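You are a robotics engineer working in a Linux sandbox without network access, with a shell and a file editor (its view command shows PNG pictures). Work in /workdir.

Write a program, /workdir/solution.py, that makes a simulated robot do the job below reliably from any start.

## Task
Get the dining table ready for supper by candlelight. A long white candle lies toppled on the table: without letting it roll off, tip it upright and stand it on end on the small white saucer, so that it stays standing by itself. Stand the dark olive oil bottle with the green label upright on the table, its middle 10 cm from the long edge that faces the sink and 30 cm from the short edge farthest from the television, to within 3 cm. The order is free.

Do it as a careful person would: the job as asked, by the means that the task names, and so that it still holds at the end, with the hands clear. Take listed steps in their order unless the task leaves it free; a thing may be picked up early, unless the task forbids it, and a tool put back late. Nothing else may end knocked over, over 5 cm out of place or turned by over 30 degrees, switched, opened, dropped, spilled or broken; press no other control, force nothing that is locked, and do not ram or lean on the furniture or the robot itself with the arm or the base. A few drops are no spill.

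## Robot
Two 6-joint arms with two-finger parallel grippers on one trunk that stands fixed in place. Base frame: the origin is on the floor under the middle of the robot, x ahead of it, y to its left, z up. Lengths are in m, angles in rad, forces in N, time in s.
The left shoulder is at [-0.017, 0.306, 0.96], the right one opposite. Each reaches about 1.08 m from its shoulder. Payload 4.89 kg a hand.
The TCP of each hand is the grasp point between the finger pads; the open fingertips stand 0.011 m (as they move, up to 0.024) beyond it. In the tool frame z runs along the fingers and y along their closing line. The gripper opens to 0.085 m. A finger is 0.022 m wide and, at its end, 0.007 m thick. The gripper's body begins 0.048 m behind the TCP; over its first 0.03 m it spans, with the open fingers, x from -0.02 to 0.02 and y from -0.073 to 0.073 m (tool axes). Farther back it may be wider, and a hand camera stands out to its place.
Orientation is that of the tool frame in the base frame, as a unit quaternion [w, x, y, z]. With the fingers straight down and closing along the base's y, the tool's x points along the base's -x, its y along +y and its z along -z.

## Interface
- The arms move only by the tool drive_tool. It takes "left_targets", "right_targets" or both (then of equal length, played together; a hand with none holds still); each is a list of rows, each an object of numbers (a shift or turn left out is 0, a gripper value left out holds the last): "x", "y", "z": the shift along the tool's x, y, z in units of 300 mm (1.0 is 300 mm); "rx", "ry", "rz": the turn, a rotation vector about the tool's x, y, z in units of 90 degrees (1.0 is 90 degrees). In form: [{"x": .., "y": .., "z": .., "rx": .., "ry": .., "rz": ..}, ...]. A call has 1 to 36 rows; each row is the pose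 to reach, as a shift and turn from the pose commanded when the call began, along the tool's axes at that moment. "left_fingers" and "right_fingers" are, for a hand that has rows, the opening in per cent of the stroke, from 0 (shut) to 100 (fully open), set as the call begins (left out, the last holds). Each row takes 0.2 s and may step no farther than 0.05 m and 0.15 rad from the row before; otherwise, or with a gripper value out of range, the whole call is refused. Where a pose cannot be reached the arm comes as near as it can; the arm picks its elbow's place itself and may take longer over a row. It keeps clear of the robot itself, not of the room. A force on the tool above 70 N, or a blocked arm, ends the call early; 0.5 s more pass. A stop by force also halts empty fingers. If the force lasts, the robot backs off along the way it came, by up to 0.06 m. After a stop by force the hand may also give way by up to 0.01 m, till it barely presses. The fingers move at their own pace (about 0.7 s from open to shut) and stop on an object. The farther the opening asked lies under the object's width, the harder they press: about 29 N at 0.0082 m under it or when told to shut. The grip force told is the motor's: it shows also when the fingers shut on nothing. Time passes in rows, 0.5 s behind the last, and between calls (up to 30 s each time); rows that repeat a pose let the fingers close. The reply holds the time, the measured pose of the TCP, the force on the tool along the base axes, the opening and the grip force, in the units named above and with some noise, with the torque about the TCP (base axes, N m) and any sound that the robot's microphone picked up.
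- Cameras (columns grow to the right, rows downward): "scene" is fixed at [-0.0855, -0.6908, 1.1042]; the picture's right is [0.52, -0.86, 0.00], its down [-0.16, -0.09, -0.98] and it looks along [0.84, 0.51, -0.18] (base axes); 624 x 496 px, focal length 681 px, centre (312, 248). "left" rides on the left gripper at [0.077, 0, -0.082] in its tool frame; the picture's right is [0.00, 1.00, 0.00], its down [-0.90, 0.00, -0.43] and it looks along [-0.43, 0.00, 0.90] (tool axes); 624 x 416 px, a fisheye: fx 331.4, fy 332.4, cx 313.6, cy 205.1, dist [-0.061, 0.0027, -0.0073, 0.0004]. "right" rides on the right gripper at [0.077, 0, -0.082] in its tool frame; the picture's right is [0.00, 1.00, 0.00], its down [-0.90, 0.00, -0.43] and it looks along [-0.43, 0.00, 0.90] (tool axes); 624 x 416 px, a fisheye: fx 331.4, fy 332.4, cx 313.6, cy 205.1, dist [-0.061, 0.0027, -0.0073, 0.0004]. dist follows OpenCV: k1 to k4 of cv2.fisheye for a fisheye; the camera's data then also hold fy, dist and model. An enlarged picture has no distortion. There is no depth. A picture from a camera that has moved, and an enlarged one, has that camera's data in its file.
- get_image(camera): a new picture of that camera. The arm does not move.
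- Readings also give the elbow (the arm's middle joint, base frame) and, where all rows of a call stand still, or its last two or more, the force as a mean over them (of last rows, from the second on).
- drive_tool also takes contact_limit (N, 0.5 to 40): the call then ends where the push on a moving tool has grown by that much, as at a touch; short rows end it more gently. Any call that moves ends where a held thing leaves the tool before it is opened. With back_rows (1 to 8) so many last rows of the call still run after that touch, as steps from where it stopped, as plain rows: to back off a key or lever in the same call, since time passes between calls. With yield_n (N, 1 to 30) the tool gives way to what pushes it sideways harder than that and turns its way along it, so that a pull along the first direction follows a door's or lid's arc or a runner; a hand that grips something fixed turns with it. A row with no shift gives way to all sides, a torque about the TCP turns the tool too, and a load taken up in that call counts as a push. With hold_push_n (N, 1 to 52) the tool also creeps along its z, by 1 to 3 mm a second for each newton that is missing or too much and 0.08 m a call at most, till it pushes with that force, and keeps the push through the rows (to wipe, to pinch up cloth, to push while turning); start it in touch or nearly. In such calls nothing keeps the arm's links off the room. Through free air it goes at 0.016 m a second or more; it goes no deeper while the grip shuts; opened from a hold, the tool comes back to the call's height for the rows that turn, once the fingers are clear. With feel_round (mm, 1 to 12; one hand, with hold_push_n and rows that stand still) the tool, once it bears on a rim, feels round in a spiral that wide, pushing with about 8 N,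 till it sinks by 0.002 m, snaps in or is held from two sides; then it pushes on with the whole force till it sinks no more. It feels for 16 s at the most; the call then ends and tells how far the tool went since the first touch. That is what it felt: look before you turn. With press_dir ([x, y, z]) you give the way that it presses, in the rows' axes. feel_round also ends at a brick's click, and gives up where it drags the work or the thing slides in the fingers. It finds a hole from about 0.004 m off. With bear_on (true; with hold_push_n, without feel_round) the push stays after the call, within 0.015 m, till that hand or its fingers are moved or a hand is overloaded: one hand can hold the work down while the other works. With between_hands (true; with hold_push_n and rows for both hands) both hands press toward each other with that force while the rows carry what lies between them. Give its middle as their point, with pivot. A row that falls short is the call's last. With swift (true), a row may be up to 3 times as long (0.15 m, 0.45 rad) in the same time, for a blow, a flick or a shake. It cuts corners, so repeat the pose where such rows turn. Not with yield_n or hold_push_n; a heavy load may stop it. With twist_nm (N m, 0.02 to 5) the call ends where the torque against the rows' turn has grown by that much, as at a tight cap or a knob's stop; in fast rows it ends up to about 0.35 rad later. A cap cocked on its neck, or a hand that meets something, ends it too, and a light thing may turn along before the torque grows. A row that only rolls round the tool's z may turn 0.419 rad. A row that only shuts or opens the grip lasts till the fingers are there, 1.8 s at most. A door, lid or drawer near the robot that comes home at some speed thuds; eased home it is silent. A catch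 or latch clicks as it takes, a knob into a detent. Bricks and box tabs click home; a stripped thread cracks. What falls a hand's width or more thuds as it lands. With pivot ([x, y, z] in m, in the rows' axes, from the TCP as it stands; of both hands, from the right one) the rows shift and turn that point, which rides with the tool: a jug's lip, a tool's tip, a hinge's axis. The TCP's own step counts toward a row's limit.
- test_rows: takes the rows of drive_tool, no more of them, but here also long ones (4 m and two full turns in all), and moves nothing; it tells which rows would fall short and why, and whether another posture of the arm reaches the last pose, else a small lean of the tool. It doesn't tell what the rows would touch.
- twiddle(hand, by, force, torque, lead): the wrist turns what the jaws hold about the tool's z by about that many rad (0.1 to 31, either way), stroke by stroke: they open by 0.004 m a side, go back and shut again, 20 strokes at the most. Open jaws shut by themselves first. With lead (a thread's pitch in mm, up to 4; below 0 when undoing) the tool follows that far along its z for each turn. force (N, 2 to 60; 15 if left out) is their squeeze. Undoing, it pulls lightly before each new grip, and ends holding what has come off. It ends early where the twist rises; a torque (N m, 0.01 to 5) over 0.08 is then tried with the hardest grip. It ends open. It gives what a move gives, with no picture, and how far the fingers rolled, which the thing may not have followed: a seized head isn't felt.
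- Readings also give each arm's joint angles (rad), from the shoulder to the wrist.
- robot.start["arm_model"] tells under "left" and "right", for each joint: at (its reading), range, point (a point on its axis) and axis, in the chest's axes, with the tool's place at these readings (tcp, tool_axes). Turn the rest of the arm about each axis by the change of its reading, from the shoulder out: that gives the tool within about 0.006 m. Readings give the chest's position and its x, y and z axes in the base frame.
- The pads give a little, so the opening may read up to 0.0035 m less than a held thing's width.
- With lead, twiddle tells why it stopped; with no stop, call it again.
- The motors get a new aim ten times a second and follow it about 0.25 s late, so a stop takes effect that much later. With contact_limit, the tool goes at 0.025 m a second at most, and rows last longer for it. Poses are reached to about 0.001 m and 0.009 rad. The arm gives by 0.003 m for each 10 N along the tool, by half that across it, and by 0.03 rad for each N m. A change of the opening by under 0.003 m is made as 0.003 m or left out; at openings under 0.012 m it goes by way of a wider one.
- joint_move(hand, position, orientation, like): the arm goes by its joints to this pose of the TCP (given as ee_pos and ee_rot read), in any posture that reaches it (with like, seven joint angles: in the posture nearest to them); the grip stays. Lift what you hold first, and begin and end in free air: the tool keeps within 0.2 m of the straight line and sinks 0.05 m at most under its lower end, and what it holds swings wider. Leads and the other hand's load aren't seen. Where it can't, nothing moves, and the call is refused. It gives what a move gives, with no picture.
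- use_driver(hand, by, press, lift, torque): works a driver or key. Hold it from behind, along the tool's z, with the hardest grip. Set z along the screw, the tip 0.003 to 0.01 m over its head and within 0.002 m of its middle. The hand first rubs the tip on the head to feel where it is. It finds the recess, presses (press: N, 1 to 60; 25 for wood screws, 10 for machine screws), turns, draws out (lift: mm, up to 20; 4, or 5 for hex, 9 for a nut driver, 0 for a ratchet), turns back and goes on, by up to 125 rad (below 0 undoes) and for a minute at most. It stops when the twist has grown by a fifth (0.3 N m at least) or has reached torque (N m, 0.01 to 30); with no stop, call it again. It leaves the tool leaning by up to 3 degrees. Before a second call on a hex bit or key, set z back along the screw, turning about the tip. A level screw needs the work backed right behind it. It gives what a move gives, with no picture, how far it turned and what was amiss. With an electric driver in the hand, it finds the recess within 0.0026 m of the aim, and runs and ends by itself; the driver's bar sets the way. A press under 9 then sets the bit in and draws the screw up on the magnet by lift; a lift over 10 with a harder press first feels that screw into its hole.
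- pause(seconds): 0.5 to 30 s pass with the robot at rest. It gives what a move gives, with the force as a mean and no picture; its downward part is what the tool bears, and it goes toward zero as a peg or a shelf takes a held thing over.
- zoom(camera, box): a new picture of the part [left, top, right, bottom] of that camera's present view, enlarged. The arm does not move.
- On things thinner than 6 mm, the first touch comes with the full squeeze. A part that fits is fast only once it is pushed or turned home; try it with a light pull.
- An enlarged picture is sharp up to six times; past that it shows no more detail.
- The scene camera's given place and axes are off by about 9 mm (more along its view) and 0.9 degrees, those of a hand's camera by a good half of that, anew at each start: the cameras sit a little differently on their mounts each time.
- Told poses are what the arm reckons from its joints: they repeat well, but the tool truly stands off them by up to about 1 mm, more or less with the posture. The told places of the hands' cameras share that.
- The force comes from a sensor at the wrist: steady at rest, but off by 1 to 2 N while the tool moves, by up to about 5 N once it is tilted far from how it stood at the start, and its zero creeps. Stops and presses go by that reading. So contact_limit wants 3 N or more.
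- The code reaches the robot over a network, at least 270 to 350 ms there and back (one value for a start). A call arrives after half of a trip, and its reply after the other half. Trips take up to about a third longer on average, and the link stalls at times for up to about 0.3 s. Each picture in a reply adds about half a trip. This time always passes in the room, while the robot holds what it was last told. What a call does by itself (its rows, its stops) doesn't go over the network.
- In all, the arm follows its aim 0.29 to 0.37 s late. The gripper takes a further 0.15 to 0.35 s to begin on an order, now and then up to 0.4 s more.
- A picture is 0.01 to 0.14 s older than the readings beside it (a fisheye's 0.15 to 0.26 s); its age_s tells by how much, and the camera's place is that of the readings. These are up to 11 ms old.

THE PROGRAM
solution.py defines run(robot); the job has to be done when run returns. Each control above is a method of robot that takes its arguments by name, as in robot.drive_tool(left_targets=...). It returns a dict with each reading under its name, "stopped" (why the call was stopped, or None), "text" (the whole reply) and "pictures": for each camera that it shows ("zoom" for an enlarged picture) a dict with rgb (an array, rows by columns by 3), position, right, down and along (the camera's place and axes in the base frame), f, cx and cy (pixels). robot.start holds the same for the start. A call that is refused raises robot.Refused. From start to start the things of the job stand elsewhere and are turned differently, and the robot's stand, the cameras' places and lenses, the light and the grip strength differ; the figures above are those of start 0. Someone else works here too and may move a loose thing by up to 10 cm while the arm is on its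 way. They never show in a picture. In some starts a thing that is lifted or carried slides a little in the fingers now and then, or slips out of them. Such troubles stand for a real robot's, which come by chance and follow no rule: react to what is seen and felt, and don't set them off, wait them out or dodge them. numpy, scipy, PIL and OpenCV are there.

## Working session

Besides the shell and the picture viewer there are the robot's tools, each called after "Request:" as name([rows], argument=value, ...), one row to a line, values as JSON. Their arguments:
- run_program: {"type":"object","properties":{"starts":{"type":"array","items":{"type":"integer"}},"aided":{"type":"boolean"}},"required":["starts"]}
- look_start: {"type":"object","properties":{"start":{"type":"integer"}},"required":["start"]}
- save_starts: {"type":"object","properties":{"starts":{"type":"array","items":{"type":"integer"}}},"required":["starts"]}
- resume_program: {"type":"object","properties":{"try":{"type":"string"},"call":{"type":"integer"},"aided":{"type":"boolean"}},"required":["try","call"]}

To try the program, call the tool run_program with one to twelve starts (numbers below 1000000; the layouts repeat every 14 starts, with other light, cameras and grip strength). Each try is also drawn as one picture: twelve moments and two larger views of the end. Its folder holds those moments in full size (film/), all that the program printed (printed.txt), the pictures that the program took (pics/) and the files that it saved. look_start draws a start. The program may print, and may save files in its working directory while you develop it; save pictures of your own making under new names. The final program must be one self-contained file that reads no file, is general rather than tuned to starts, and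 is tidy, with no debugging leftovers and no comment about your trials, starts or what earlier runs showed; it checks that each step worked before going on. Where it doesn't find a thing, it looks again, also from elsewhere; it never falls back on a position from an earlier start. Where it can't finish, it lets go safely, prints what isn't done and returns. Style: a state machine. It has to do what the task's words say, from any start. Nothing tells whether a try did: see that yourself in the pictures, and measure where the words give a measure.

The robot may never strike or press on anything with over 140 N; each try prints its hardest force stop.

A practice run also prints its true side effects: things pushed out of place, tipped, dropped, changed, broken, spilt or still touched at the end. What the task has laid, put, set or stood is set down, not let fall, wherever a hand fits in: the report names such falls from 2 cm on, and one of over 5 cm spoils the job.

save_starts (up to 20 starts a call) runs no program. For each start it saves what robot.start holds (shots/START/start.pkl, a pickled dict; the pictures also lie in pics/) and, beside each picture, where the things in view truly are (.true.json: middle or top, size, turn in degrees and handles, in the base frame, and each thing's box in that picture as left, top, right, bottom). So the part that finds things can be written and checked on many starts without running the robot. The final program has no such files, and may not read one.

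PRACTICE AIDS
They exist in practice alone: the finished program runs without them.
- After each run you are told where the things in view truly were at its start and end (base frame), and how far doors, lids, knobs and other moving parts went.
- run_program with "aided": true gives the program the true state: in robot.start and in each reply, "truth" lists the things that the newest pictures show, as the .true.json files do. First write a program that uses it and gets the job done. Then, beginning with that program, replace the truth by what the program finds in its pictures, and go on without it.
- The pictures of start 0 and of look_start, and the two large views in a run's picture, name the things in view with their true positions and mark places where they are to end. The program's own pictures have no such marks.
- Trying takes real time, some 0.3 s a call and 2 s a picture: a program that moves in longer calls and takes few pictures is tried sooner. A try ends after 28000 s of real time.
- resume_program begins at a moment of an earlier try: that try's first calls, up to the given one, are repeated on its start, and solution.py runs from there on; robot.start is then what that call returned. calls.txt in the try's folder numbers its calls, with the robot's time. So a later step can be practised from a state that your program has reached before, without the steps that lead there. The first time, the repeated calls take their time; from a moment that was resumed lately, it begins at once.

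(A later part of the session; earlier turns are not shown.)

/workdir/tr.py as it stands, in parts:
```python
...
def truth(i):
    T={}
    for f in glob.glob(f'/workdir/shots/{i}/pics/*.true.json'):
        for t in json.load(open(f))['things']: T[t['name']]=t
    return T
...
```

View /workdir/runs/002_start1/pics/000_scene.png

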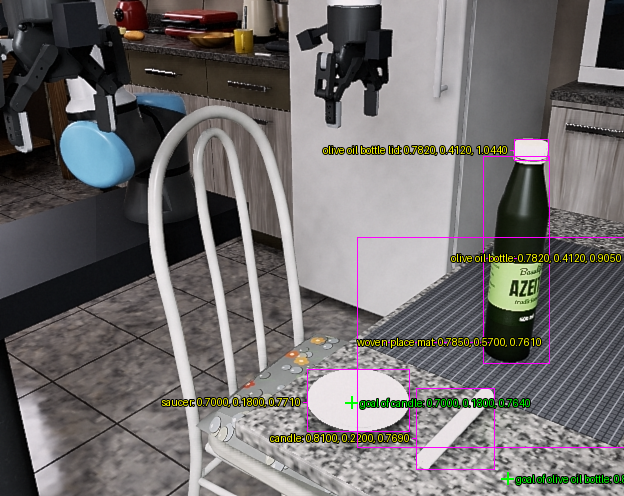

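```bash
cd /workdir; cat shots/1/pics/*.true.json; echo; python3 -c "
from tr import *
for i in range(14):
    T=truth(i); d=pickle.load(open(f'shots/{i}/start.pkl','rb'))
    print(i,[(k,v.get('centre',v.get('top')),v.get('yaw'),v.get('size')) for k,v in T.items()])
    print('     L',d['left_ee_pos'],'R',d['right_ee_pos'],'cam',d['pictures']['scene']['position'],d['pictures']['scene']['f'],d['pictures']['left']['f'],d['pictures']['right']['f'])
"
```

```text
{"time_s": 0.0, "things": [{"name": "candle", "centre": [0.81, 0.22, 0.769], "size": [0.15, 0.018, 0.018], "yaw": -90.0, "tilt": 0, "foot_top_z": [0.76, 0.778], "box": [201, 321, 228, 334]}, {"name": "saucer", "top": [0.7, 0.18, 0.764], "size": [0.059, 0.059], "yaw": -90.0}, {"name": "olive oil bottle", "centre": [0.782, 0.412, 0.905], "size": [0.062, 0.062, 0.288], "yaw": 65.0, "tilt": 0, "foot_top_z": [0.761, 1.049], "box": [260, 300, 324, 433]}, {"name": "olive oil bottle lid", "centre": [0.782, 0.412, 1.044], "size": [0.038, 0.038, 0.016], "yaw": 65.0, "tilt": 0, "foot_top_z": [1.036, 1.052]}, {"name": "woven place mat", "centre": [0.785, 0.57, 0.761], "corners": [[0.96, 0.305, 0.761], [0.96, 0.835, 0.761], [0.61, 0.835, 0.761], [0.61, 0.305, 0.761]], "top_z": 0.761, "own_corners": [[0.61, 0.835, 0.761], [0.61, 0.305, 0.761], [0.96, 0.305, 0.761], [0.96, 0.835, 0.761]], "lies_open": 1.0, "box": [211, 209, 559, 374]}, {"name": "saucer", "centre": [0.7, 0.18, 0.771], "size": [0.12, 0.114, 0.022], "yaw": -90.0, "tilt": 0, "foot_top_z": [0.76, 0.782], "box": [108, 239, 179, 307]}]}{"time_s": 0.0, "things": [{"name": "candle", "centre": [0.81, 0.22, 0.769], "size": [0.15, 0.018, 0.018], "yaw": -90.0, "tilt": 0, "foot_top_z": [0.76, 0.778], "box": [393, 302, 472, 320]}, {"name": "saucer", "top": [0.7, 0.18, 0.764],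 "size": [0.059, 0.059], "yaw": -90.0}, {"name": "olive oil bottle", "centre": [0.782, 0.412, 0.905], "size": [0.062, 0.062, 0.288], "yaw": 65.0, "tilt": 0, "foot_top_z": [0.761, 1.049], "box": [476, 259, 613, 429]}, {"name": "olive oil bottle lid", "centre": [0.782, 0.412, 1.044], "size": [0.038, 0.038, 0.016], "yaw": 65.0, "tilt": 0, "foot_top_z": [1.036, 1.052], "box": [564, 373, 594, 405]}, {"name": "woven place mat", "centre": [0.785, 0.57, 0.761], "corners": [[0.96, 0.305, 0.761], [0.96, 0.835, 0.761], [0.61, 0.835, 0.761], [0.61, 0.305, 0.761]], "top_z": 0.761, "own_corners": [[0.61, 0.835, 0.761], [0.61, 0.305, 0.761], [0.96, 0.305, 0.761], [0.96, 0.835, 0.761]], "lies_open": 1.0, "box": [463, 208, 639, 350]}, {"name": "saucer", "centre": [0.7, 0.18, 0.771], "size": [0.12, 0.114, 0.022], "yaw": -90.0, "tilt": 0, "foot_top_z": [0.76, 0.782], "box": [391, 235, 463, 297]}]}{"time_s": 0.0, "things": [{"name": "candle", "centre": [0.81, 0.22, 0.769], "size": [0.15, 0.018, 0.018], "yaw": -90.0, "tilt": 0, "foot_top_z": [0.76, 0.778], "box": [416, 388, 494, 469]}, {"name": "saucer", "top": [0.7, 0.18, 0.764], "size": [0.059, 0.059], "yaw": -90.0}, {"name": "olive oil bottle", "centre": [0.782, 0.412, 0.905], "size": [0.062, 0.062, 0.288], "yaw": 65.0, "tilt": 0, "foot_top_z": [0.761, 1.049], "box": [483, 156, 549, 363]}, {"name": "olive oil bottle lid", "centre": [0.782, 0.412, 1.044], "size": [0.038, 0.038, 0.016], "yaw": 65.0, "tilt": 0, "foot_top_z": [1.036, 1.052], "box": [514, 139, 548, 160]}, {"name": "woven place mat", "centre": [0.785, 0.57, 0.761], "corners": [[0.96, 0.305, 0.761], [0.96, 0.835, 0.761], [0.61, 0.835, 0.761], [0.61, 0.305, 0.761]], "top_z": 0.761, "own_corners": [[0.61, 0.835, 0.761], [0.61, 0.305, 0.761], [0.96, 0.305, 0.761], [0.96, 0.835, 0.761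]], "lies_open": 1.0, "box": [357, 237, 624, 447]}, {"name": "saucer", "centre": [0.7, 0.18, 0.771], "size": [0.12, 0.114, 0.022], "yaw": -90.0, "tilt": 0, "foot_top_z": [0.76, 0.782], "box": [307, 369, 409, 431]}]}
0 [('candle', [0.728, -0.417, 0.769], -135.0, [0.15, 0.018, 0.018]), ('saucer', [0.622, -0.368, 0.764], -135.0, [0.059, 0.059]), ('olive oil bottle', [1.031, -0.165, 0.905], -114.0, [0.062, 0.062, 0.288]), ('dining table', [1.28, -0.516, 0.76], -135.0, [0.88, 1.3])]
     L [0.4737, -0.0215, 1.1284] R [0.3892, -0.4891, 1.1372] cam [-0.086 -0.691  1.104] 681.4 331.4 331.4
1 [('candle', [0.81, 0.22, 0.769], -90.0, [0.15, 0.018, 0.018]), ('saucer', [0.7, 0.18, 0.771], -90.0, [0.12, 0.114, 0.022]), ('olive oil bottle', [0.782, 0.412, 0.905], 65.0, [0.062, 0.062, 0.288]), ('olive oil bottle lid', [0.782, 0.412, 1.044], 65.0, [0.038, 0.038, 0.016]), ('woven place mat', [0.785, 0.57, 0.761], None, None)]
     L [0.5027, 0.4352, 1.0451] R [0.4737, -0.007, 1.1058] cam [ 1.081 -0.373  1.26 ] 681.4 331.4 331.4
2 [('candle', [0.728, -0.346, 0.769], -135.0, [0.15, 0.018, 0.018]), ('saucer', [0.622, -0.297, 0.771], -135.0, [0.12, 0.114, 0.022]), ('olive oil bottle', [0.92, -0.136, 0.905], 81.0, [0.062, 0.062, 0.288])]
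     L [0.4743, 0.0019, 1.1003] R [0.3836, -0.4635, 1.042] cam [1.033 0.388 1.288] 663.0 331.4 331.4
3 [('candle', [0.81, 0.27, 0.769], -90.0, [0.15, 0.018, 0.018]), ('saucer', [0.7, 0.23, 0.764], -90.0, [0.059, 0.059]), ('olive oil bottle', [0.852, 0.473, 0.905], -119.0, [0.062, 0.062, 0.288])]
     L [0.3971, 0.3956, 1.1442] R [0.4738, -0.0188, 1.1281] cam [-0.018  0.64   1.165] 614.2 331.4 331.4
4 [('candle', [0.81, 0.22, 0.769], -90.0, [0.15, 0.018, 0.018]), ('saucer', [0.7, 0.18, 0.771], -90.0, [0.12, 0.114, 0.022]), ('olive oil bottle', [0.776, 0.506, 0.905], -51.0, [0.062, 0.062, 0.288]), ('dining table', [1.27, 0.54, 0.76], -90.0, [0.88, 1.3])]
     L [0.3274, 0.3432, 1.0888] R [0.5596, 0.0089, 1.0707] cam [ 1.033 -0.388  1.071] 626.1 331.4 331.4
5 [('candle', [0.81, 0.32, 0.769], -90.0, [0.15, 0.018, 0.018]), ('saucer', [0.7, 0.28, 0.764], -90.0, [0.059, 0.059]), ('olive oil bottle', [0.854, 0.458, 0.905], -148.0, [0.062, 0.062, 0.288]), ('dining table', [1.27, 0.64, 0.76], -90.0, [0.88, 1.3]), ('olive oil bottle lid', [0.854, 0.461, 1.045], -148.0, [0.038, 0.038, 0.016])]
     L [0.5468, 0.5313, 1.1421] R [0.4728, 0.0401, 1.1263] cam [1.44  0.062 1.101] 681.4 331.4 331.4
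6 [('candle', [0.764, -0.311, 0.769], -135.0, [0.15, 0.018, 0.018]), ('saucer', [0.658, -0.262, 0.771], -135.0, [0.12, 0.114, 0.022]), ('olive oil bottle', [0.965, -0.159, 0.905], -38.0, [0.062, 0.062, 0.288]), ('olive oil bottle lid', [0.965, -0.159, 1.044], -38.0, [0.038, 0.038, 0.016])]
     L [0.5602, -0.0104, 1.0857] R [0.4264, -0.456, 1.0975] cam [ 0.25  -0.939  1.077] 681.4 331.4 331.4
7 [('candle', [0.728, -0.346, 0.769], -135.0, [0.15, 0.018, 0.018]), ('saucer', [0.622, -0.297, 0.771], -135.0, [0.12, 0.114, 0.022]), ('olive oil bottle', [0.924, -0.21, 0.905], 178.0, [0.062, 0.062, 0.288])]
     L [0.474, -0.015, 1.1159] R [0.3969, -0.4823, 1.0763] cam [1.003 0.431 1.175] 638.0 331.4 331.4
8 [('candle', [0.81, 0.27, 0.769], -90.0, [0.15, 0.018, 0.018]), ('saucer', [0.7, 0.23, 0.771], -90.0, [0.12, 0.114, 0.022]), ('olive oil bottle', [0.849, 0.489, 0.905], 31.0, [0.062, 0.062, 0.288]), ('olive oil bottle lid', [0.849, 0.489, 1.044], 31.0, [0.038, 0.038, 0.016]), ('woven place mat', [0.785, 0.62, 0.761], None, None)]
     L [0.5283, 0.4179, 1.0652] R [0.5593, 0.0259, 1.058] cam [ 0.991 -0.36   1.257] 681.4 331.4 331.4
9 [('candle', [0.728, -0.346, 0.769], -135.0, [0.15, 0.018, 0.018]), ('saucer', [0.622, -0.297, 0.771], -135.0, [0.12, 0.114, 0.022]), ('olive oil bottle', [0.881, -0.278, 0.905], -12.0, [0.062, 0.062, 0.288]), ('dining table', [1.28, -0.445, 0.76], -135.0, [0.88, 1.3]), ('olive oil bottle lid', [0.882, -0.277, 1.045], -12.0, [0.038, 0.038, 0.016])]
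     L [0.5613, 0.0043, 1.0831] R [0.4506, -0.4863, 1.0878] cam [-0.314 -0.894  1.208] 681.4 331.4 331.4
10 [('candle', [0.81, 0.22, 0.769], -90.0, [0.15, 0.018, 0.018]), ('saucer', [0.7, 0.18, 0.771], -90.0, [0.12, 0.114, 0.022]), ('olive oil bottle', [0.839, 0.378, 0.905], 31.0, [0.062, 0.062, 0.288]), ('dining table', [1.27, 0.54, 0.76], -90.0, [0.88, 1.3]), ('olive oil bottle lid', [0.839, 0.379, 1.045], 31.0, [0.038, 0.038, 0.016]), ('woven place mat', [0.785, 0.57, 0.761], None, None)]
     L [0.5145, 0.4162, 1.0563] R [0.5507, -0.1034, 1.0857] cam [ 0.43  -0.557  1.101] 681.4 331.4 331.4
11 [('candle', [0.81, 0.27, 0.769], -90.0, [0.15, 0.018, 0.018]), ('saucer', [0.7, 0.23, 0.771], -90.0, [0.12, 0.114, 0.022]), ('olive oil bottle', [0.795, 0.52, 0.905], 119.0, [0.062, 0.062, 0.288]), ('olive oil bottle lid', [0.795, 0.52, 1.044], 119.0, [0.038, 0.038, 0.016])]
     L [0.3705, 0.4206, 1.0649] R [0.5594, 0.0348, 1.0713] cam [ 1.069 -0.292  1.206] 643.3 331.4 331.4
12 [('candle', [0.81, 0.22, 0.769], -90.0, [0.15, 0.018, 0.018]), ('saucer', [0.7, 0.18, 0.771], -90.0, [0.12, 0.114, 0.022]), ('olive oil bottle', [0.863, 0.498, 0.905], -22.0, [0.062, 0.062, 0.288]), ('dining table', [1.27, 0.54, 0.76], -90.0, [0.88, 1.3]), ('olive oil bottle lid', [0.863, 0.497, 1.044], -22.0, [0.038, 0.038, 0.016]), ('woven place mat', [0.785, 0.57, 0.761], None, None)]
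     L [0.5774, 0.4248, 1.1213] R [0.4738, -0.0119, 1.1142] cam [-0.012  0.647  1.147] 591.9 331.4 331.4
13 [('candle', [0.86, 0.27, 0.769], -90.0, [0.15, 0.018, 0.018]), ('saucer', [0.75, 0.23, 0.771], -90.0, [0.12, 0.114, 0.022]), ('olive oil bottle', [0.939, 0.402, 0.905], 64.0, [0.062, 0.062, 0.288]), ('dining table', [1.32, 0.59, 0.76], -90.0, [0.88, 1.3]), ('olive oil bottle lid', [0.94, 0.404, 1.045], 64.0, [0.038, 0.038, 0.016]), ('woven place mat', [0.835, 0.62, 0.761], None, None)]
     L [0.5909, 0.4181, 1.0528] R [0.5538, -0.0851, 1.073] cam [ 0.644 -0.563  1.204] 681.4 331.4 331.4
```

```bash
cd /workdir; python3 -c "
from tr import *
from scipy.spatial.transform import Rotation as Ro
for i in range(14):
    d=pickle.load(open(f'shots/{i}/start.pkl','rb'))
    for h in ('left','right'):
        p=d['pictures'][h]; q=d[h+'_ee_rot']; R=Ro.from_quat(q[1:]+q[:1]).as_matrix()
        print(i,h,R.T@(p['position']-d[h+'_ee_pos']),R.T@p['along'],R.T@p['right'],p['f'],p['fy'],p['cx'],p['cy'],p['dist'],p['rgb'].shape)
" | awk 'NR%2==1 || NR<8'
cat > solution.py <<'E'
import pickle, numpy as np, time
def run(robot):
    print([m for m in dir(robot) if not m.startswith('_')])
    r=robot.zoom(camera='scene',box=[270,0,420,140])
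    print(r['text']); print({k:(v if k!='rgb' else v.shape) for k,v in r['pictures']['zoom'].items()})
    for k in range(3):
        rows=[{'rz':(i+1)/12*0.5} for i in range(12)]
        r=robot.drive_tool(left_targets=rows)
        print(r['text']); print(list(r), list(r.get('pictures',{})))
        r=robot.zoom(camera='scene',box=[270,0,420,140])
    r=robot.test_rows(left_targets=[{'x':-1.0},{'x':-3.0}])
    print(r)
    r=robot.get_image(camera='left'); print(r['text'],list(r))
    r=robot.zoom(camera='left',box=[250,150,400,250])
    print(r['text']); print({k:(v if k!='rgb' else v.shape) for k,v in r['pictures']['zoom'].items()})
    r=robot.zoom(camera='left',box=[20,50,170,150])
    print(r['text']); print({k:(v if k!='rgb' else v.shape) for k,v in r['pictures']['zoom'].items()})
E
```

```text
0 left [ 0.076 -0.    -0.08 ] [-0.43   0.001  0.903] [ 0.001  1.    -0.   ] 331.4 332.4 313.6 205.1 [-0.061  0.003 -0.007  0.   ] (416, 624, 3)
0 right [ 0.077  0.    -0.081] [-0.43   0.     0.903] [0.001 1.    0.   ] 331.4 332.4 313.6 205.1 [-0.061  0.003 -0.007  0.   ] (416, 624, 3)
1 left [ 0.077 -0.    -0.081] [-0.43  -0.001  0.903] [-0.     1.     0.001] 331.4 332.4 313.6 205.1 [-0.061  0.003 -0.007  0.   ] (416, 624, 3)
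1 right [ 0.077  0.    -0.081] [-0.429 -0.001  0.903] [-0.     1.     0.001] 331.4 332.4 313.6 205.1 [-0.061  0.003 -0.007  0.   ] (416, 624, 3)
2 left [ 0.077  0.    -0.08 ] [-0.429 -0.001  0.903] [-0.     1.     0.001] 331.4 332.4 313.6 205.1 [-0.061  0.003 -0.007  0.   ] (416, 624, 3)
2 right [ 0.077 -0.    -0.081] [-0.428 -0.002  0.904] [-0.002  1.     0.002] 331.4 332.4 313.6 205.1 [-0.061  0.003 -0.007  0.   ] (416, 624, 3)
3 left [ 0.077  0.001 -0.081] [-0.43   0.     0.903] [-0.  1. -0.] 331.4 332.4 313.6 205.1 [-0.061  0.003 -0.007  0.   ] (416, 624, 3)
4 left [ 0.077 -0.    -0.08 ] [-0.429  0.001  0.903] [ 0.001  1.    -0.001] 331.4 332.4 313.6 205.1 [-0.061  0.003 -0.007  0.   ] (416, 624, 3)
5 left [ 0.076 -0.    -0.08 ] [-0.431 -0.001  0.902] [-0.001  1.     0.   ] 331.4 332.4 313.6 205.1 [-0.061  0.003 -0.007  0.   ] (416, 624, 3)
6 left [ 0.076  0.    -0.081] [-0.43   0.001  0.903] [ 0.001  1.    -0.001] 331.4 332.4 313.6 205.1 [-0.061  0.003 -0.007  0.   ] (416, 624, 3)
7 left [ 0.076 -0.    -0.08 ] [-0.432 -0.     0.902] [-0.  1.  0.] 331.4 332.4 313.6 205.1 [-0.061  0.003 -0.007  0.   ] (416, 624, 3)
8 left [ 0.077 -0.    -0.08 ] [-0.429 -0.001  0.903] [-0.001  1.     0.   ] 331.4 332.4 313.6 205.1 [-0.061  0.003 -0.007  0.   ] (416, 624, 3)
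9 left [ 0.077 -0.001 -0.08 ] [-0.431  0.002  0.903] [ 0.002  1.    -0.002] 331.4 332.4 313.6 205.1 [-0.061  0.003 -0.007  0.   ] (416, 624, 3)
10 left [ 0.076  0.    -0.08 ] [-0.431 -0.     0.902] [-0.  1.  0.] 331.4 332.4 313.6 205.1 [-0.061  0.003 -0.007  0.   ] (416, 624, 3)
11 left [ 0.077  0.    -0.081] [-0.43  -0.001  0.903] [0.    1.    0.001] 331.4 332.4 313.6 205.1 [-0.061  0.003 -0.007  0.   ] (416, 624, 3)
12 left [ 0.077 -0.    -0.08 ] [-0.43   0.003  0.903] [ 0.002  1.    -0.002] 331.4 332.4 313.6 205.1 [-0.061  0.003 -0.007  0.   ] (416, 624, 3)
13 left [ 0.077 -0.    -0.08 ] [-0.431 -0.     0.902] [-0.001  1.    -0.   ] 331.4 332.4 313.6 205.1 [-0.061  0.003 -0.007  0.   ] (416, 624, 3)
```

Request:
run_program(starts=[1], aided=true)

```text
start 1: the program ran to its end; ended at 14 s after 11 calls; force stops 0; side effects: none; picture: runs/003_start1/film.png
truly, at the start (base frame, m): candle middle [0.81, 0.22, 0.769], turned -90.0 degrees; saucer top [0.7, 0.18, 0.764], turned -90.0 degrees; olive oil bottle middle [0.782, 0.412, 0.905], turned 65.0 degrees; olive oil bottle lid middle [0.782, 0.412, 1.044], turned 65.0 degrees; woven place mat middle [0.785, 0.57, 0.761], its own corners [[0.61, 0.835, 0.761], [0.61, 0.305, 0.761], [0.96, 0.305, 0.761], [0.96, 0.835, 0.761]], 100% lying open; saucer middle [0.7, 0.18, 0.771], turned -90.0 degrees
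truly, at the end (base frame, m): candle middle [0.81, 0.22, 0.769], turned -90.0 degrees; saucer top [0.7, 0.18, 0.764], turned -90.0 degrees; olive oil bottle middle [0.782, 0.412, 0.905], turned 65.0 degrees; olive oil bottle lid middle [0.782, 0.412, 1.044], turned 65.0 degrees; woven place mat middle [0.785, 0.57, 0.761], its own corners [[0.61, 0.835, 0.761], [0.61, 0.305, 0.761], [0.96, 0.305, 0.761], [0.96, 0.835, 0.761]], 100% lying open; saucer middle [0.7, 0.18, 0.771], turned -90.0 degrees
.9601]
chest axes: [[1.0, 0.0, 0.0], [0.0, 1.0, 0.0], [0.0, 0.0, 1.0]]
['stopped', 'text', 'time', 'left_ee_pos', 'left_ee_rot', 'left_contact_force', 'left_moment', 'left_width', 'left_gripper_force', 'left_joint angles', 'left_elbow', 'right_ee_pos', 'right_ee_rot', 'right_contact_force', 'right_moment', 'right_width', 'right_gripper_force', 'right_joint angles', 'right_elbow', "left joints allow a turn about the tool's z of", 'chest position', 'chest axes', 'truth', 'pictures'] []
{'stopped': None, 'text': "left hand would fall short: row 2 (row 2: the arm would meet the robot's body; short by 0.18 m and 0.0 rad; no clear posture reaches the last pose from here)", 'left hand would fall short': "row 2 (row 2: the arm would meet the robot's body; short by 0.18 m and 0.0 rad; no clear posture reaches the last pose from here)", 'truth': [{'name': 'candle', 'centre': [0.81, 0.22, 0.769], 'size': [0.15, 0.018, 0.018], 'yaw': -90.0, 'tilt': 0, 'foot_top_z': [0.76, 0.778]}, {'name': 'saucer', 'top': [0.7, 0.18, 0.764], 'size': [0.059, 0.059], 'yaw': -90.0}, {'name': 'olive oil bottle', 'centre': [0.782, 0.412, 0.905], 'size': [0.062, 0.062, 0.288], 'yaw': 65.0, 'tilt': 0, 'foot_top_z': [0.761, 1.049]}, {'name': 'olive oil bottle lid', 'centre': [0.782, 0.412, 1.044], 'size': [0.038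, 0.038, 0.016], 'yaw': 65.0, 'tilt': 0, 'foot_top_z': [1.036, 1.052]}, {'name': 'woven place mat', 'centre': [0.785, 0.57, 0.761], 'corners': [[0.96, 0.305, 0.761], [0.96, 0.835, 0.761], [0.61, 0.835, 0.761], [0.61, 0.305, 0.761]], 'top_z': 0.761, 'own_corners': [[0.61, 0.835, 0.761], [0.61, 0.305, 0.761], [0.96, 0.305, 0.761], [0.96, 0.835, 0.761]], 'lies_open': 1.0}, {'name': 'saucer', 'centre': [0.7, 0.18, 0.771], 'size': [0.12, 0.114, 0.022], 'yaw': -90.0, 'tilt': 0, 'foot_top_z': [0.76, 0.782]}], 'pictures': {}}
taken ['stopped', 'text', 'taken', 'truth', 'pictures']
4.02 times; it has an f, cx and cy of its own
{'position': array([0.5572, 0.4894, 1.126 ]), 'right': array([ 7.090e-01, -7.052e-01, -6.000e-04]), 'down': array([-0.6356, -0.6396,  0.4324]), 'along': array([-0.3053, -0.3062, -0.9017]), 'f': 1332.7, 'cx': 262.4, 'cy': 333.5, 'age_s': 0.246, 'rgb': (624, 624, 3)}
1.55 times; it has an f, cx and cy of its own
{'position': array([0.5572, 0.4894, 1.126 ]), 'right': array([ 7.090e-01, -7.052e-01, -7.000e-04]), 'down': array([-0.6356, -0.6396,  0.4324]), 'along': array([-0.3053, -0.3062, -0.9017]), 'f': 514.1, 'cx': 867.7, 'cy': 587.0, 'age_s': 0.255, 'rgb': (624, 624, 3)}
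```

```bash
cd /workdir; ls runs/003_start1 runs/003_start1/*/; cat runs/003_start1/calls.txt | cut -c1-200; head -40 runs/003_start1/printed.txt | cut -c1-600
python3 -c "
from PIL import Image
import glob
fs=sorted(glob.glob('runs/003_start1/pics/*zoom*.png'))
W=Image.new('RGB',(624*3,624*2))
for k,f in enumerate(fs[:6]): W.paste(Image.open(f),((k%3)*624,(k//3)*624))
W.save('pics/t.png')"
```

```text
runs/003_start1:
calls.txt
film
film.png
pics
printed.txt
solution.py

runs/003_start1/film/:
00_0s.png
01_0s.png
02_8s.png
03_8s.png
04_8s.png
05_8s.png
06_13s.png
07_13s.png
08_13s.png
09_13s.png
10_14s.png
11_14s.png

runs/003_start1/pics/:
000_left.json
000_left.png
000_right.json
000_right.png
000_scene.json
000_scene.png
001_zoom.json
001_zoom.png
003_zoom.json
003_zoom.png
006_zoom.json
006_zoom.png
008_zoom.json
008_zoom.png
010_left.json
010_left.png
012_zoom.json
012_zoom.png
013_zoom.json
013_zoom.png
1 0.2 s zoom
2 3.7 s drive_tool
3 4.1 s zoom
4 7.6 s drive_tool
5 7.9 s zoom
6 11.4 s drive_tool
7 11.8 s zoom
8 12.3 s test_rows
9 12.6 s get_image
10 13.1 s zoom
11 13.6 s zoom
['Refused', 'start']
3.54 times; it has an f, cx and cy of its own
{'position': array([ 1.0807, -0.3734,  1.26  ]), 'right': array([0.7818, 0.6236, 0.    ]), 'down': array([ 0.2521, -0.3161, -0.9146]), 'along': array([-0.5703,  0.715 , -0.4043]), 'f': 2414.0, 'cx': 195.1, 'cy': 878.6, 'age_s': 0.046, 'rgb': (496, 624, 3)}
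time: 3.7
left_ee_pos: [0.5027, 0.4353, 1.0453]
left_ee_rot: [0.0, 0.383, 0.924, 0.0]
left_contact_force: [-0.4, -0.3, -1.3]
left_moment: [0.04, -0.04, 0.0]
left_width: 0.0853
left_gripper_force: 0.0
left_joint angles: [-0.342, -0.138, 0.0, 1.95, 1.812, 1.569, -1.127]
left_elbow: [0.0071, 0.394, 1.381]
right_ee_pos: [0.4737, -0.007, 1.1058]
right_ee_rot: [0.001, -0.001, 1.0, 0.0]
right_contact_force: [0.0, -0.1, 0.0]
right_moment: [0.01, -0.01, 0.01]
right_width: 0.0853
right_gripper_force: 0.1
right_joint angles: [0.553, 0.183, 0.0, 1.464, 1.649, 1.571, 0.552]
right_elbow: [0.1219, -0.3731, 1.3779]
left joints allow a turn about the tool's z of: [1.92, -4.189]
chest position: [0.0, 0.0, 0.9601]
chest axes: [[1.0, 0.0, 0.0], [0.0, 1.0, 0.0], [0.0, 0.0, 1.0]]
['stopped', 'text', 'time', 'left_ee_pos', 'left_ee_rot', 'left_contact_force', 'left_moment', 'left_width', 'left_gripper_force', 'left_joint angles', 'left_elbow', 'right_ee_pos', 'right_ee_rot', 'right_contact_force', 'right_moment', 'right_width', 'right_gripper_force', 'right_joint angles', 'right_elbow', "left joints allow a turn about the tool's z of", 'chest position', 'chest axes', 'truth', 'pictures'] []
time: 7.6
left_ee_pos: [0.5028, 0.4352, 1.0454]
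left_ee_rot: [0.0, 0.706, 0.708, -0.001]
left_contact_force: [-0.1, 0.2, 0.6]
left_moment: [-0.02, 0.01, 0.0]
left_width: 0.0853
left_gripper_force: 0.1
left_joint angles: [-0.342, -0.138, 0.0, 1.95, 1.81, 1.571, -1.911]
left_elbow: [0.0079, 0.3939, 1.381]
right_ee_pos: [0.4737, -0.007, 1.1057]
right_ee_rot: [0.001, -0.001, 1.0, 0.0]
right_contact_force: [0.0, 0.1, -0.1]
right_moment: [-0.02, 0.0, 0.0]
right_width: 0.0853
right_gripper_force: 0.1
right_joint angles: [0.553, 0.183, 0.0, 1.464, 1.649, 1.571, 0.552]
```

View /workdir/pics/t.png

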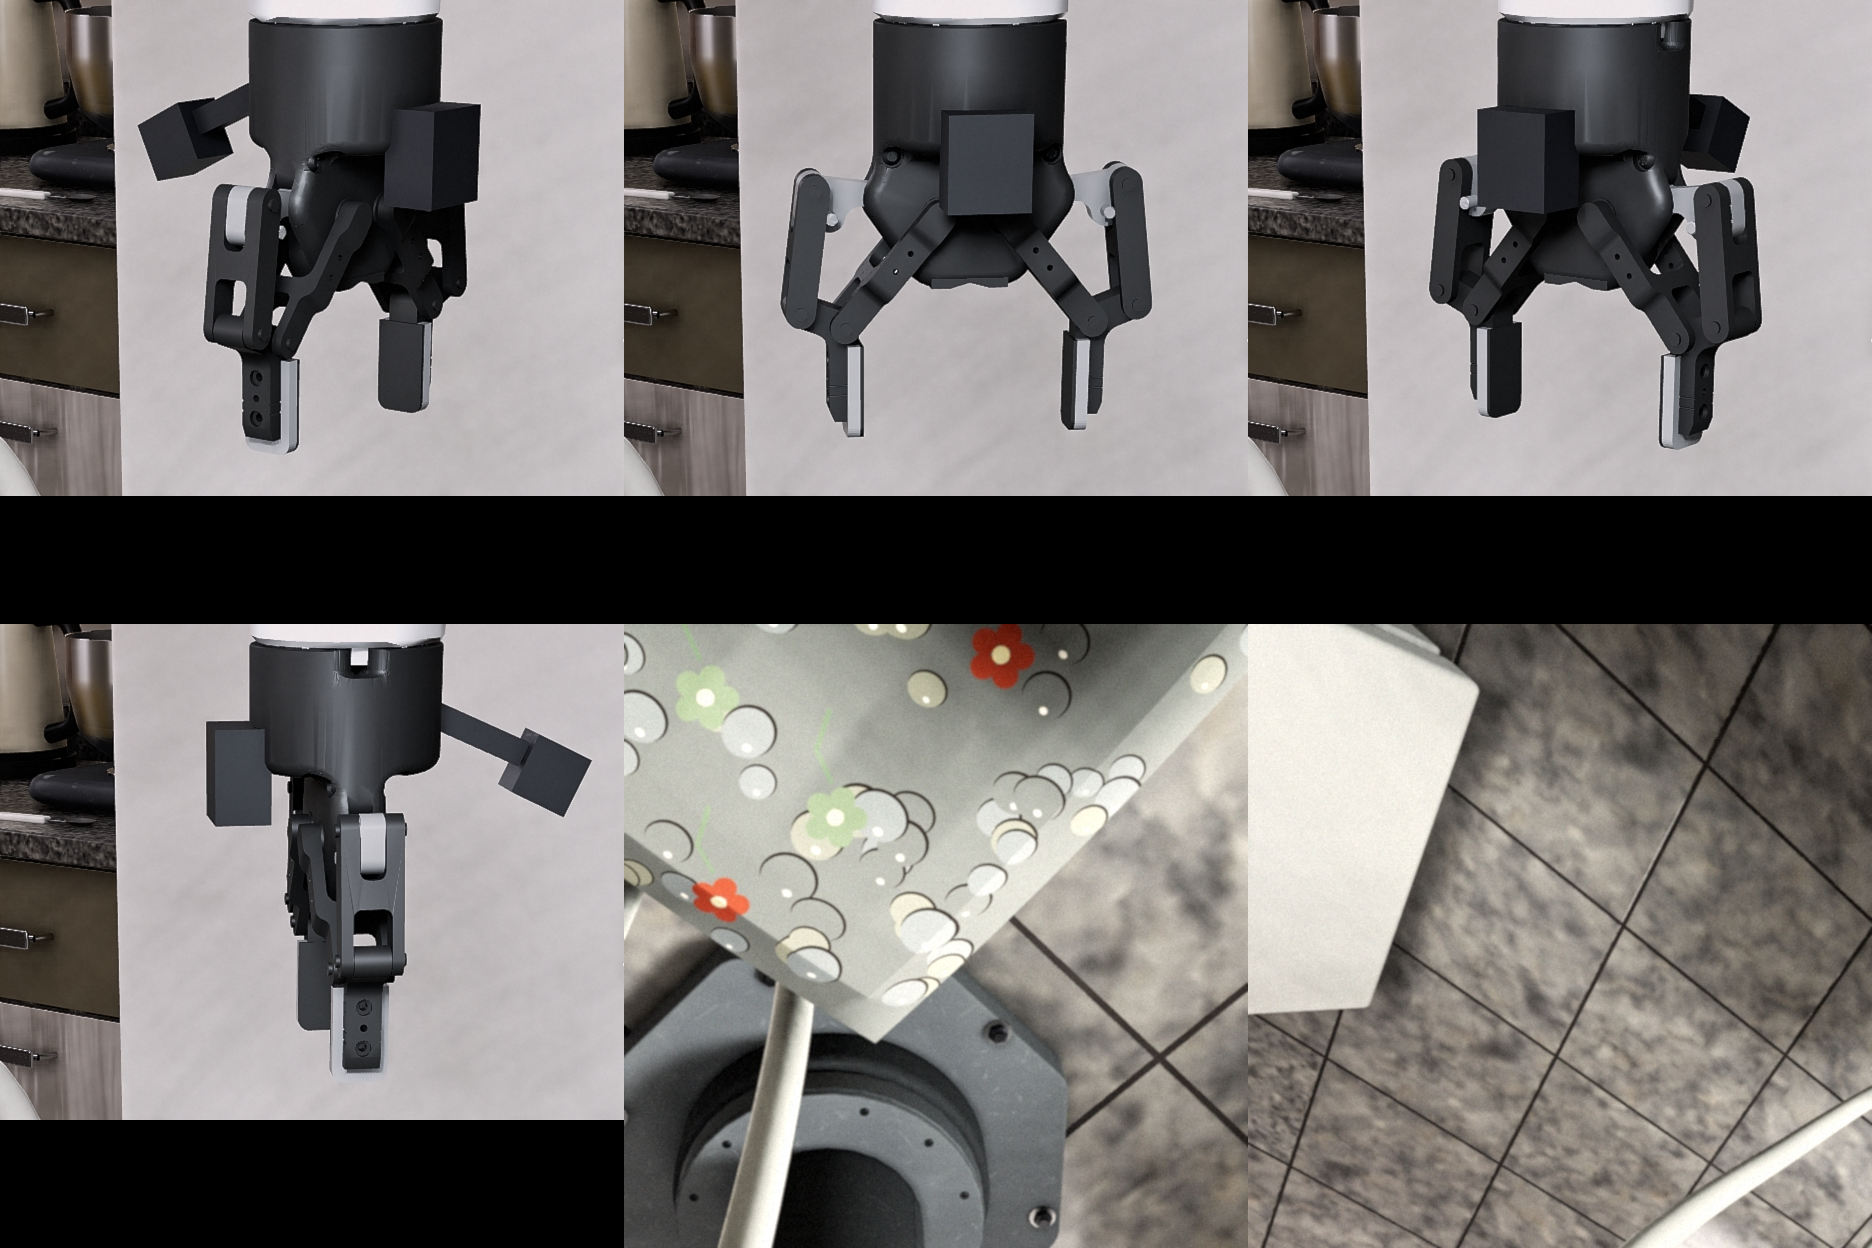

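View /workdir/runs/003_start1/film.png

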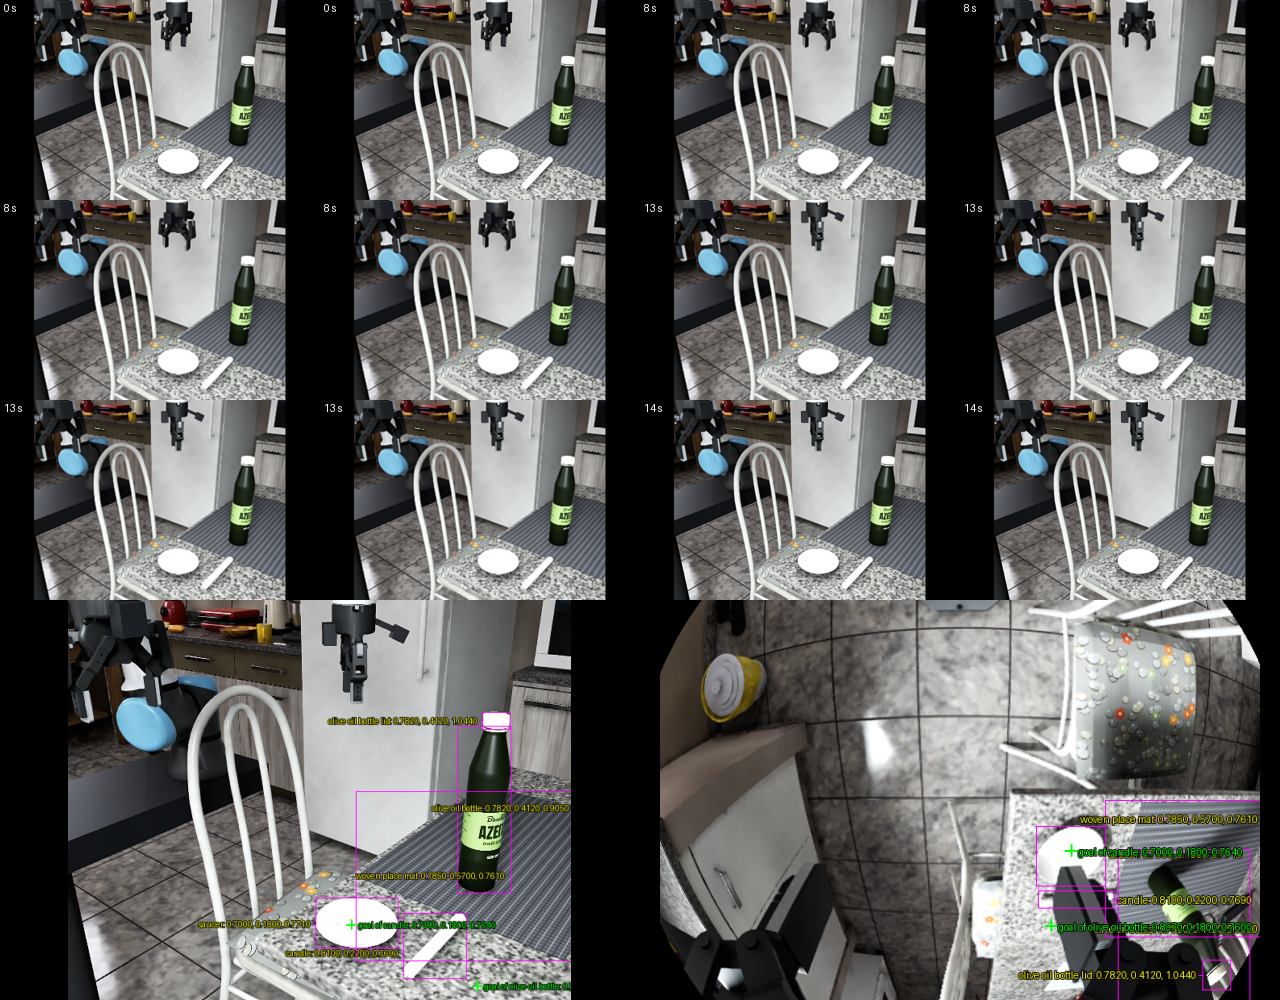

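```bash
cd /workdir; cat > tr.py <<'E'
import json,pickle,glob,sys,numpy as np
np.set_printoptions(precision=3,suppress=True,linewidth=200)
def truth(i):
    T={}
    for f in glob.glob(f'/workdir/shots/{i}/pics/*.true.json'):
        for t in json.load(open(f))['things']: T[t['name']]=t
    return T
def start(i): return pickle.load(open(f'/workdir/shots/{i}/start.pkl','rb'))
def frame(T):
    t=T['saucer']; a=np.radians(t['yaw']+90); u=np.array([np.cos(a),np.sin(a),0]); v=np.array([-u[1],u[0],0])
    c=np.array(t.get('top',t.get('centre'))); c[2]=0
    return c-0.105*u-0.1*v,np.stack([u,v,[0,0,1]],1)
E
cat > tri.py <<'E'
from tr import *
def tri(obs):
    A=np.zeros((3,3));b=np.zeros(3);rs=[]
    for i,(x,y) in obs:
        p=start(i)['pictures']['scene'];c,R=frame(truth(i))
        d=p['along']+p['right']*(x-p['cx'])/p['f']+p['down']*(y-p['cy'])/p['f'];d=R.T@d/np.linalg.norm(d);o=R.T@(p['position']-c)
        M=np.eye(3)-np.outer(d,d);A+=M;b+=M@o;rs.append((M,o))
    X=np.linalg.solve(A,b);return X,[round(np.linalg.norm(M@(X-o)),3) for M,o in rs]
print('near top',tri([(1,(215,107)),(4,(163,175)),(5,(360,172)),(8,(112,112)),(11,(175,110)),(6,(92,197)),(3,(440,430)),(12,(450,368))]))
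print('sink top',tri([(3,(288,175)),(7,(118,171)),(12,(310,172)),(2,(32,138))]))
for i in range(14):
    T=truth(i);c,R=frame(T);print(i,R.T@(-c),R.T@(np.array(T['olive oil bottle']['centre'])-c), 'cam',R.T@(start(i)['pictures']['scene']['position']-c))
E
python3 tri.py
cat > ov.py <<'E'
from tr import *
import cv2
def proj(p,X):
    d=X-p['position'];x,y,z=d@p['right'],d@p['down'],d@p['along']
    if p.get('model')=='fisheye':
        r=np.hypot(x,y);t=np.arctan2(r,z);k=p['dist'];td=t*(1+k[0]*t**2+k[1]*t**4+k[2]*t**6+k[3]*t**8)
        return np.stack([p['cx']+p['f']*td*x/(r+1e-12),p['cy']+p['fy']*td*y/(r+1e-12)],-1)
    return np.stack([p['cx']+p['f']*x/z,p['cy']+p['f']*y/z],-1)
# vertical cuts through the chair backs and the bottle
def cut(i,cam,o,a,b,n,m,s):
    p=start(i)['pictures'][cam];c,R=frame(truth(i))
    g=np.array(o)+np.arange(n)[None,:,None]*s*np.array(a)+np.arange(m)[:,None,None]*s*np.array(b)
    uv=proj(p,g@R.T+c).astype('f4');im=cv2.remap(p['rgb'],uv[...,0],uv[...,1],cv2.INTER_LINEAR)
    for k in range(0,n,int(round(.1/s))): im[::3,k]=(255,0,0)
    for k in range(0,m,int(round(.1/s))): im[k,::3]=(255,0,0)
    return im
if __name__=='__main__':
    r1=[cut(i,c,(-.41,0.1,1.1),(0,1,0),(0,0,-1),300,300,.002) for i,c in((1,'scene'),(4,'scene'),(5,'scene'),(0,'left'))]
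    r2=[cut(i,c,(0.2,-.22,1.1),(1,0,0),(0,0,-1),300,300,.002) for i,c in((3,'scene'),(7,'scene'),(12,'scene'),(2,'scene'))]
    r3=[]
    for i in (5,7,1,10,6,11):
        T=truth(i);c,R=frame(T);b=R.T@(np.array(T['olive oil bottle']['centre'])-c);e=R.T@(start(i)['pictures']['scene']['position']-c)-b;a=np.array([-e[1],e[0],0]);a/=np.linalg.norm(a)
        r3.append(cut(i,'scene',b*[1,1,0]+[0,0,1.1]-a*.1,a,(0,0,-1),200,360,.001))
    cv2.imwrite('pics/t.png',np.vstack([np.hstack(r1),np.hstack(r2),np.hstack(r3)])[...,::-1])
E
python3 ov.py
```

```text
near top (array([-0.392,  0.347,  1.011]), [np.float64(0.02), np.float64(0.014), np.float64(0.01), np.float64(0.01), np.float64(0.019), np.float64(0.019), np.float64(0.037), np.float64(0.006)])
sink top (array([ 0.574, -0.138,  1.013]), [np.float64(0.017), np.float64(0.028), np.float64(0.014), np.float64(0.029)])
0 [-0.595 -0.08   0.   ] [0.251 0.533 0.905] cam [-0.167 -0.629  1.104]
1 [-0.595 -0.08   0.   ] [0.187 0.332 0.905] cam [ 0.486 -0.453  1.26 ]
2 [-0.545 -0.13   0.   ] [0.202 0.425 0.905] cam [-0.089  0.875  1.288]
3 [-0.595 -0.13   0.   ] [0.257 0.343 0.905] cam [-0.613  0.51   1.165]
4 [-0.595 -0.08   0.   ] [0.181 0.426 0.905] cam [ 0.438 -0.468  1.071]
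5 [-0.595 -0.18   0.   ] [0.259 0.278 0.905] cam [ 0.845 -0.118  1.101]
6 [-0.546 -0.18   0.   ] [0.249 0.39  0.905] cam [ 0.295 -0.667  1.077]
7 [-0.545 -0.13   0.   ] [0.257 0.375 0.905] cam [-0.14   0.885  1.175]
8 [-0.595 -0.13   0.   ] [0.254 0.359 0.905] cam [ 0.396 -0.49   1.257]
9 [-0.545 -0.13   0.   ] [0.275 0.297 0.905] cam [-0.135 -0.984  1.208]
10 [-0.595 -0.08   0.   ] [0.244 0.298 0.905] cam [-0.165 -0.637  1.101]
11 [-0.595 -0.13   0.   ] [0.2   0.39  0.905] cam [ 0.474 -0.422  1.206]
12 [-0.595 -0.08   0.   ] [0.268 0.418 0.905] cam [-0.607  0.567  1.147]
13 [-0.645 -0.13   0.   ] [0.294 0.272 0.905] cam [-0.001 -0.693  1.204]
```

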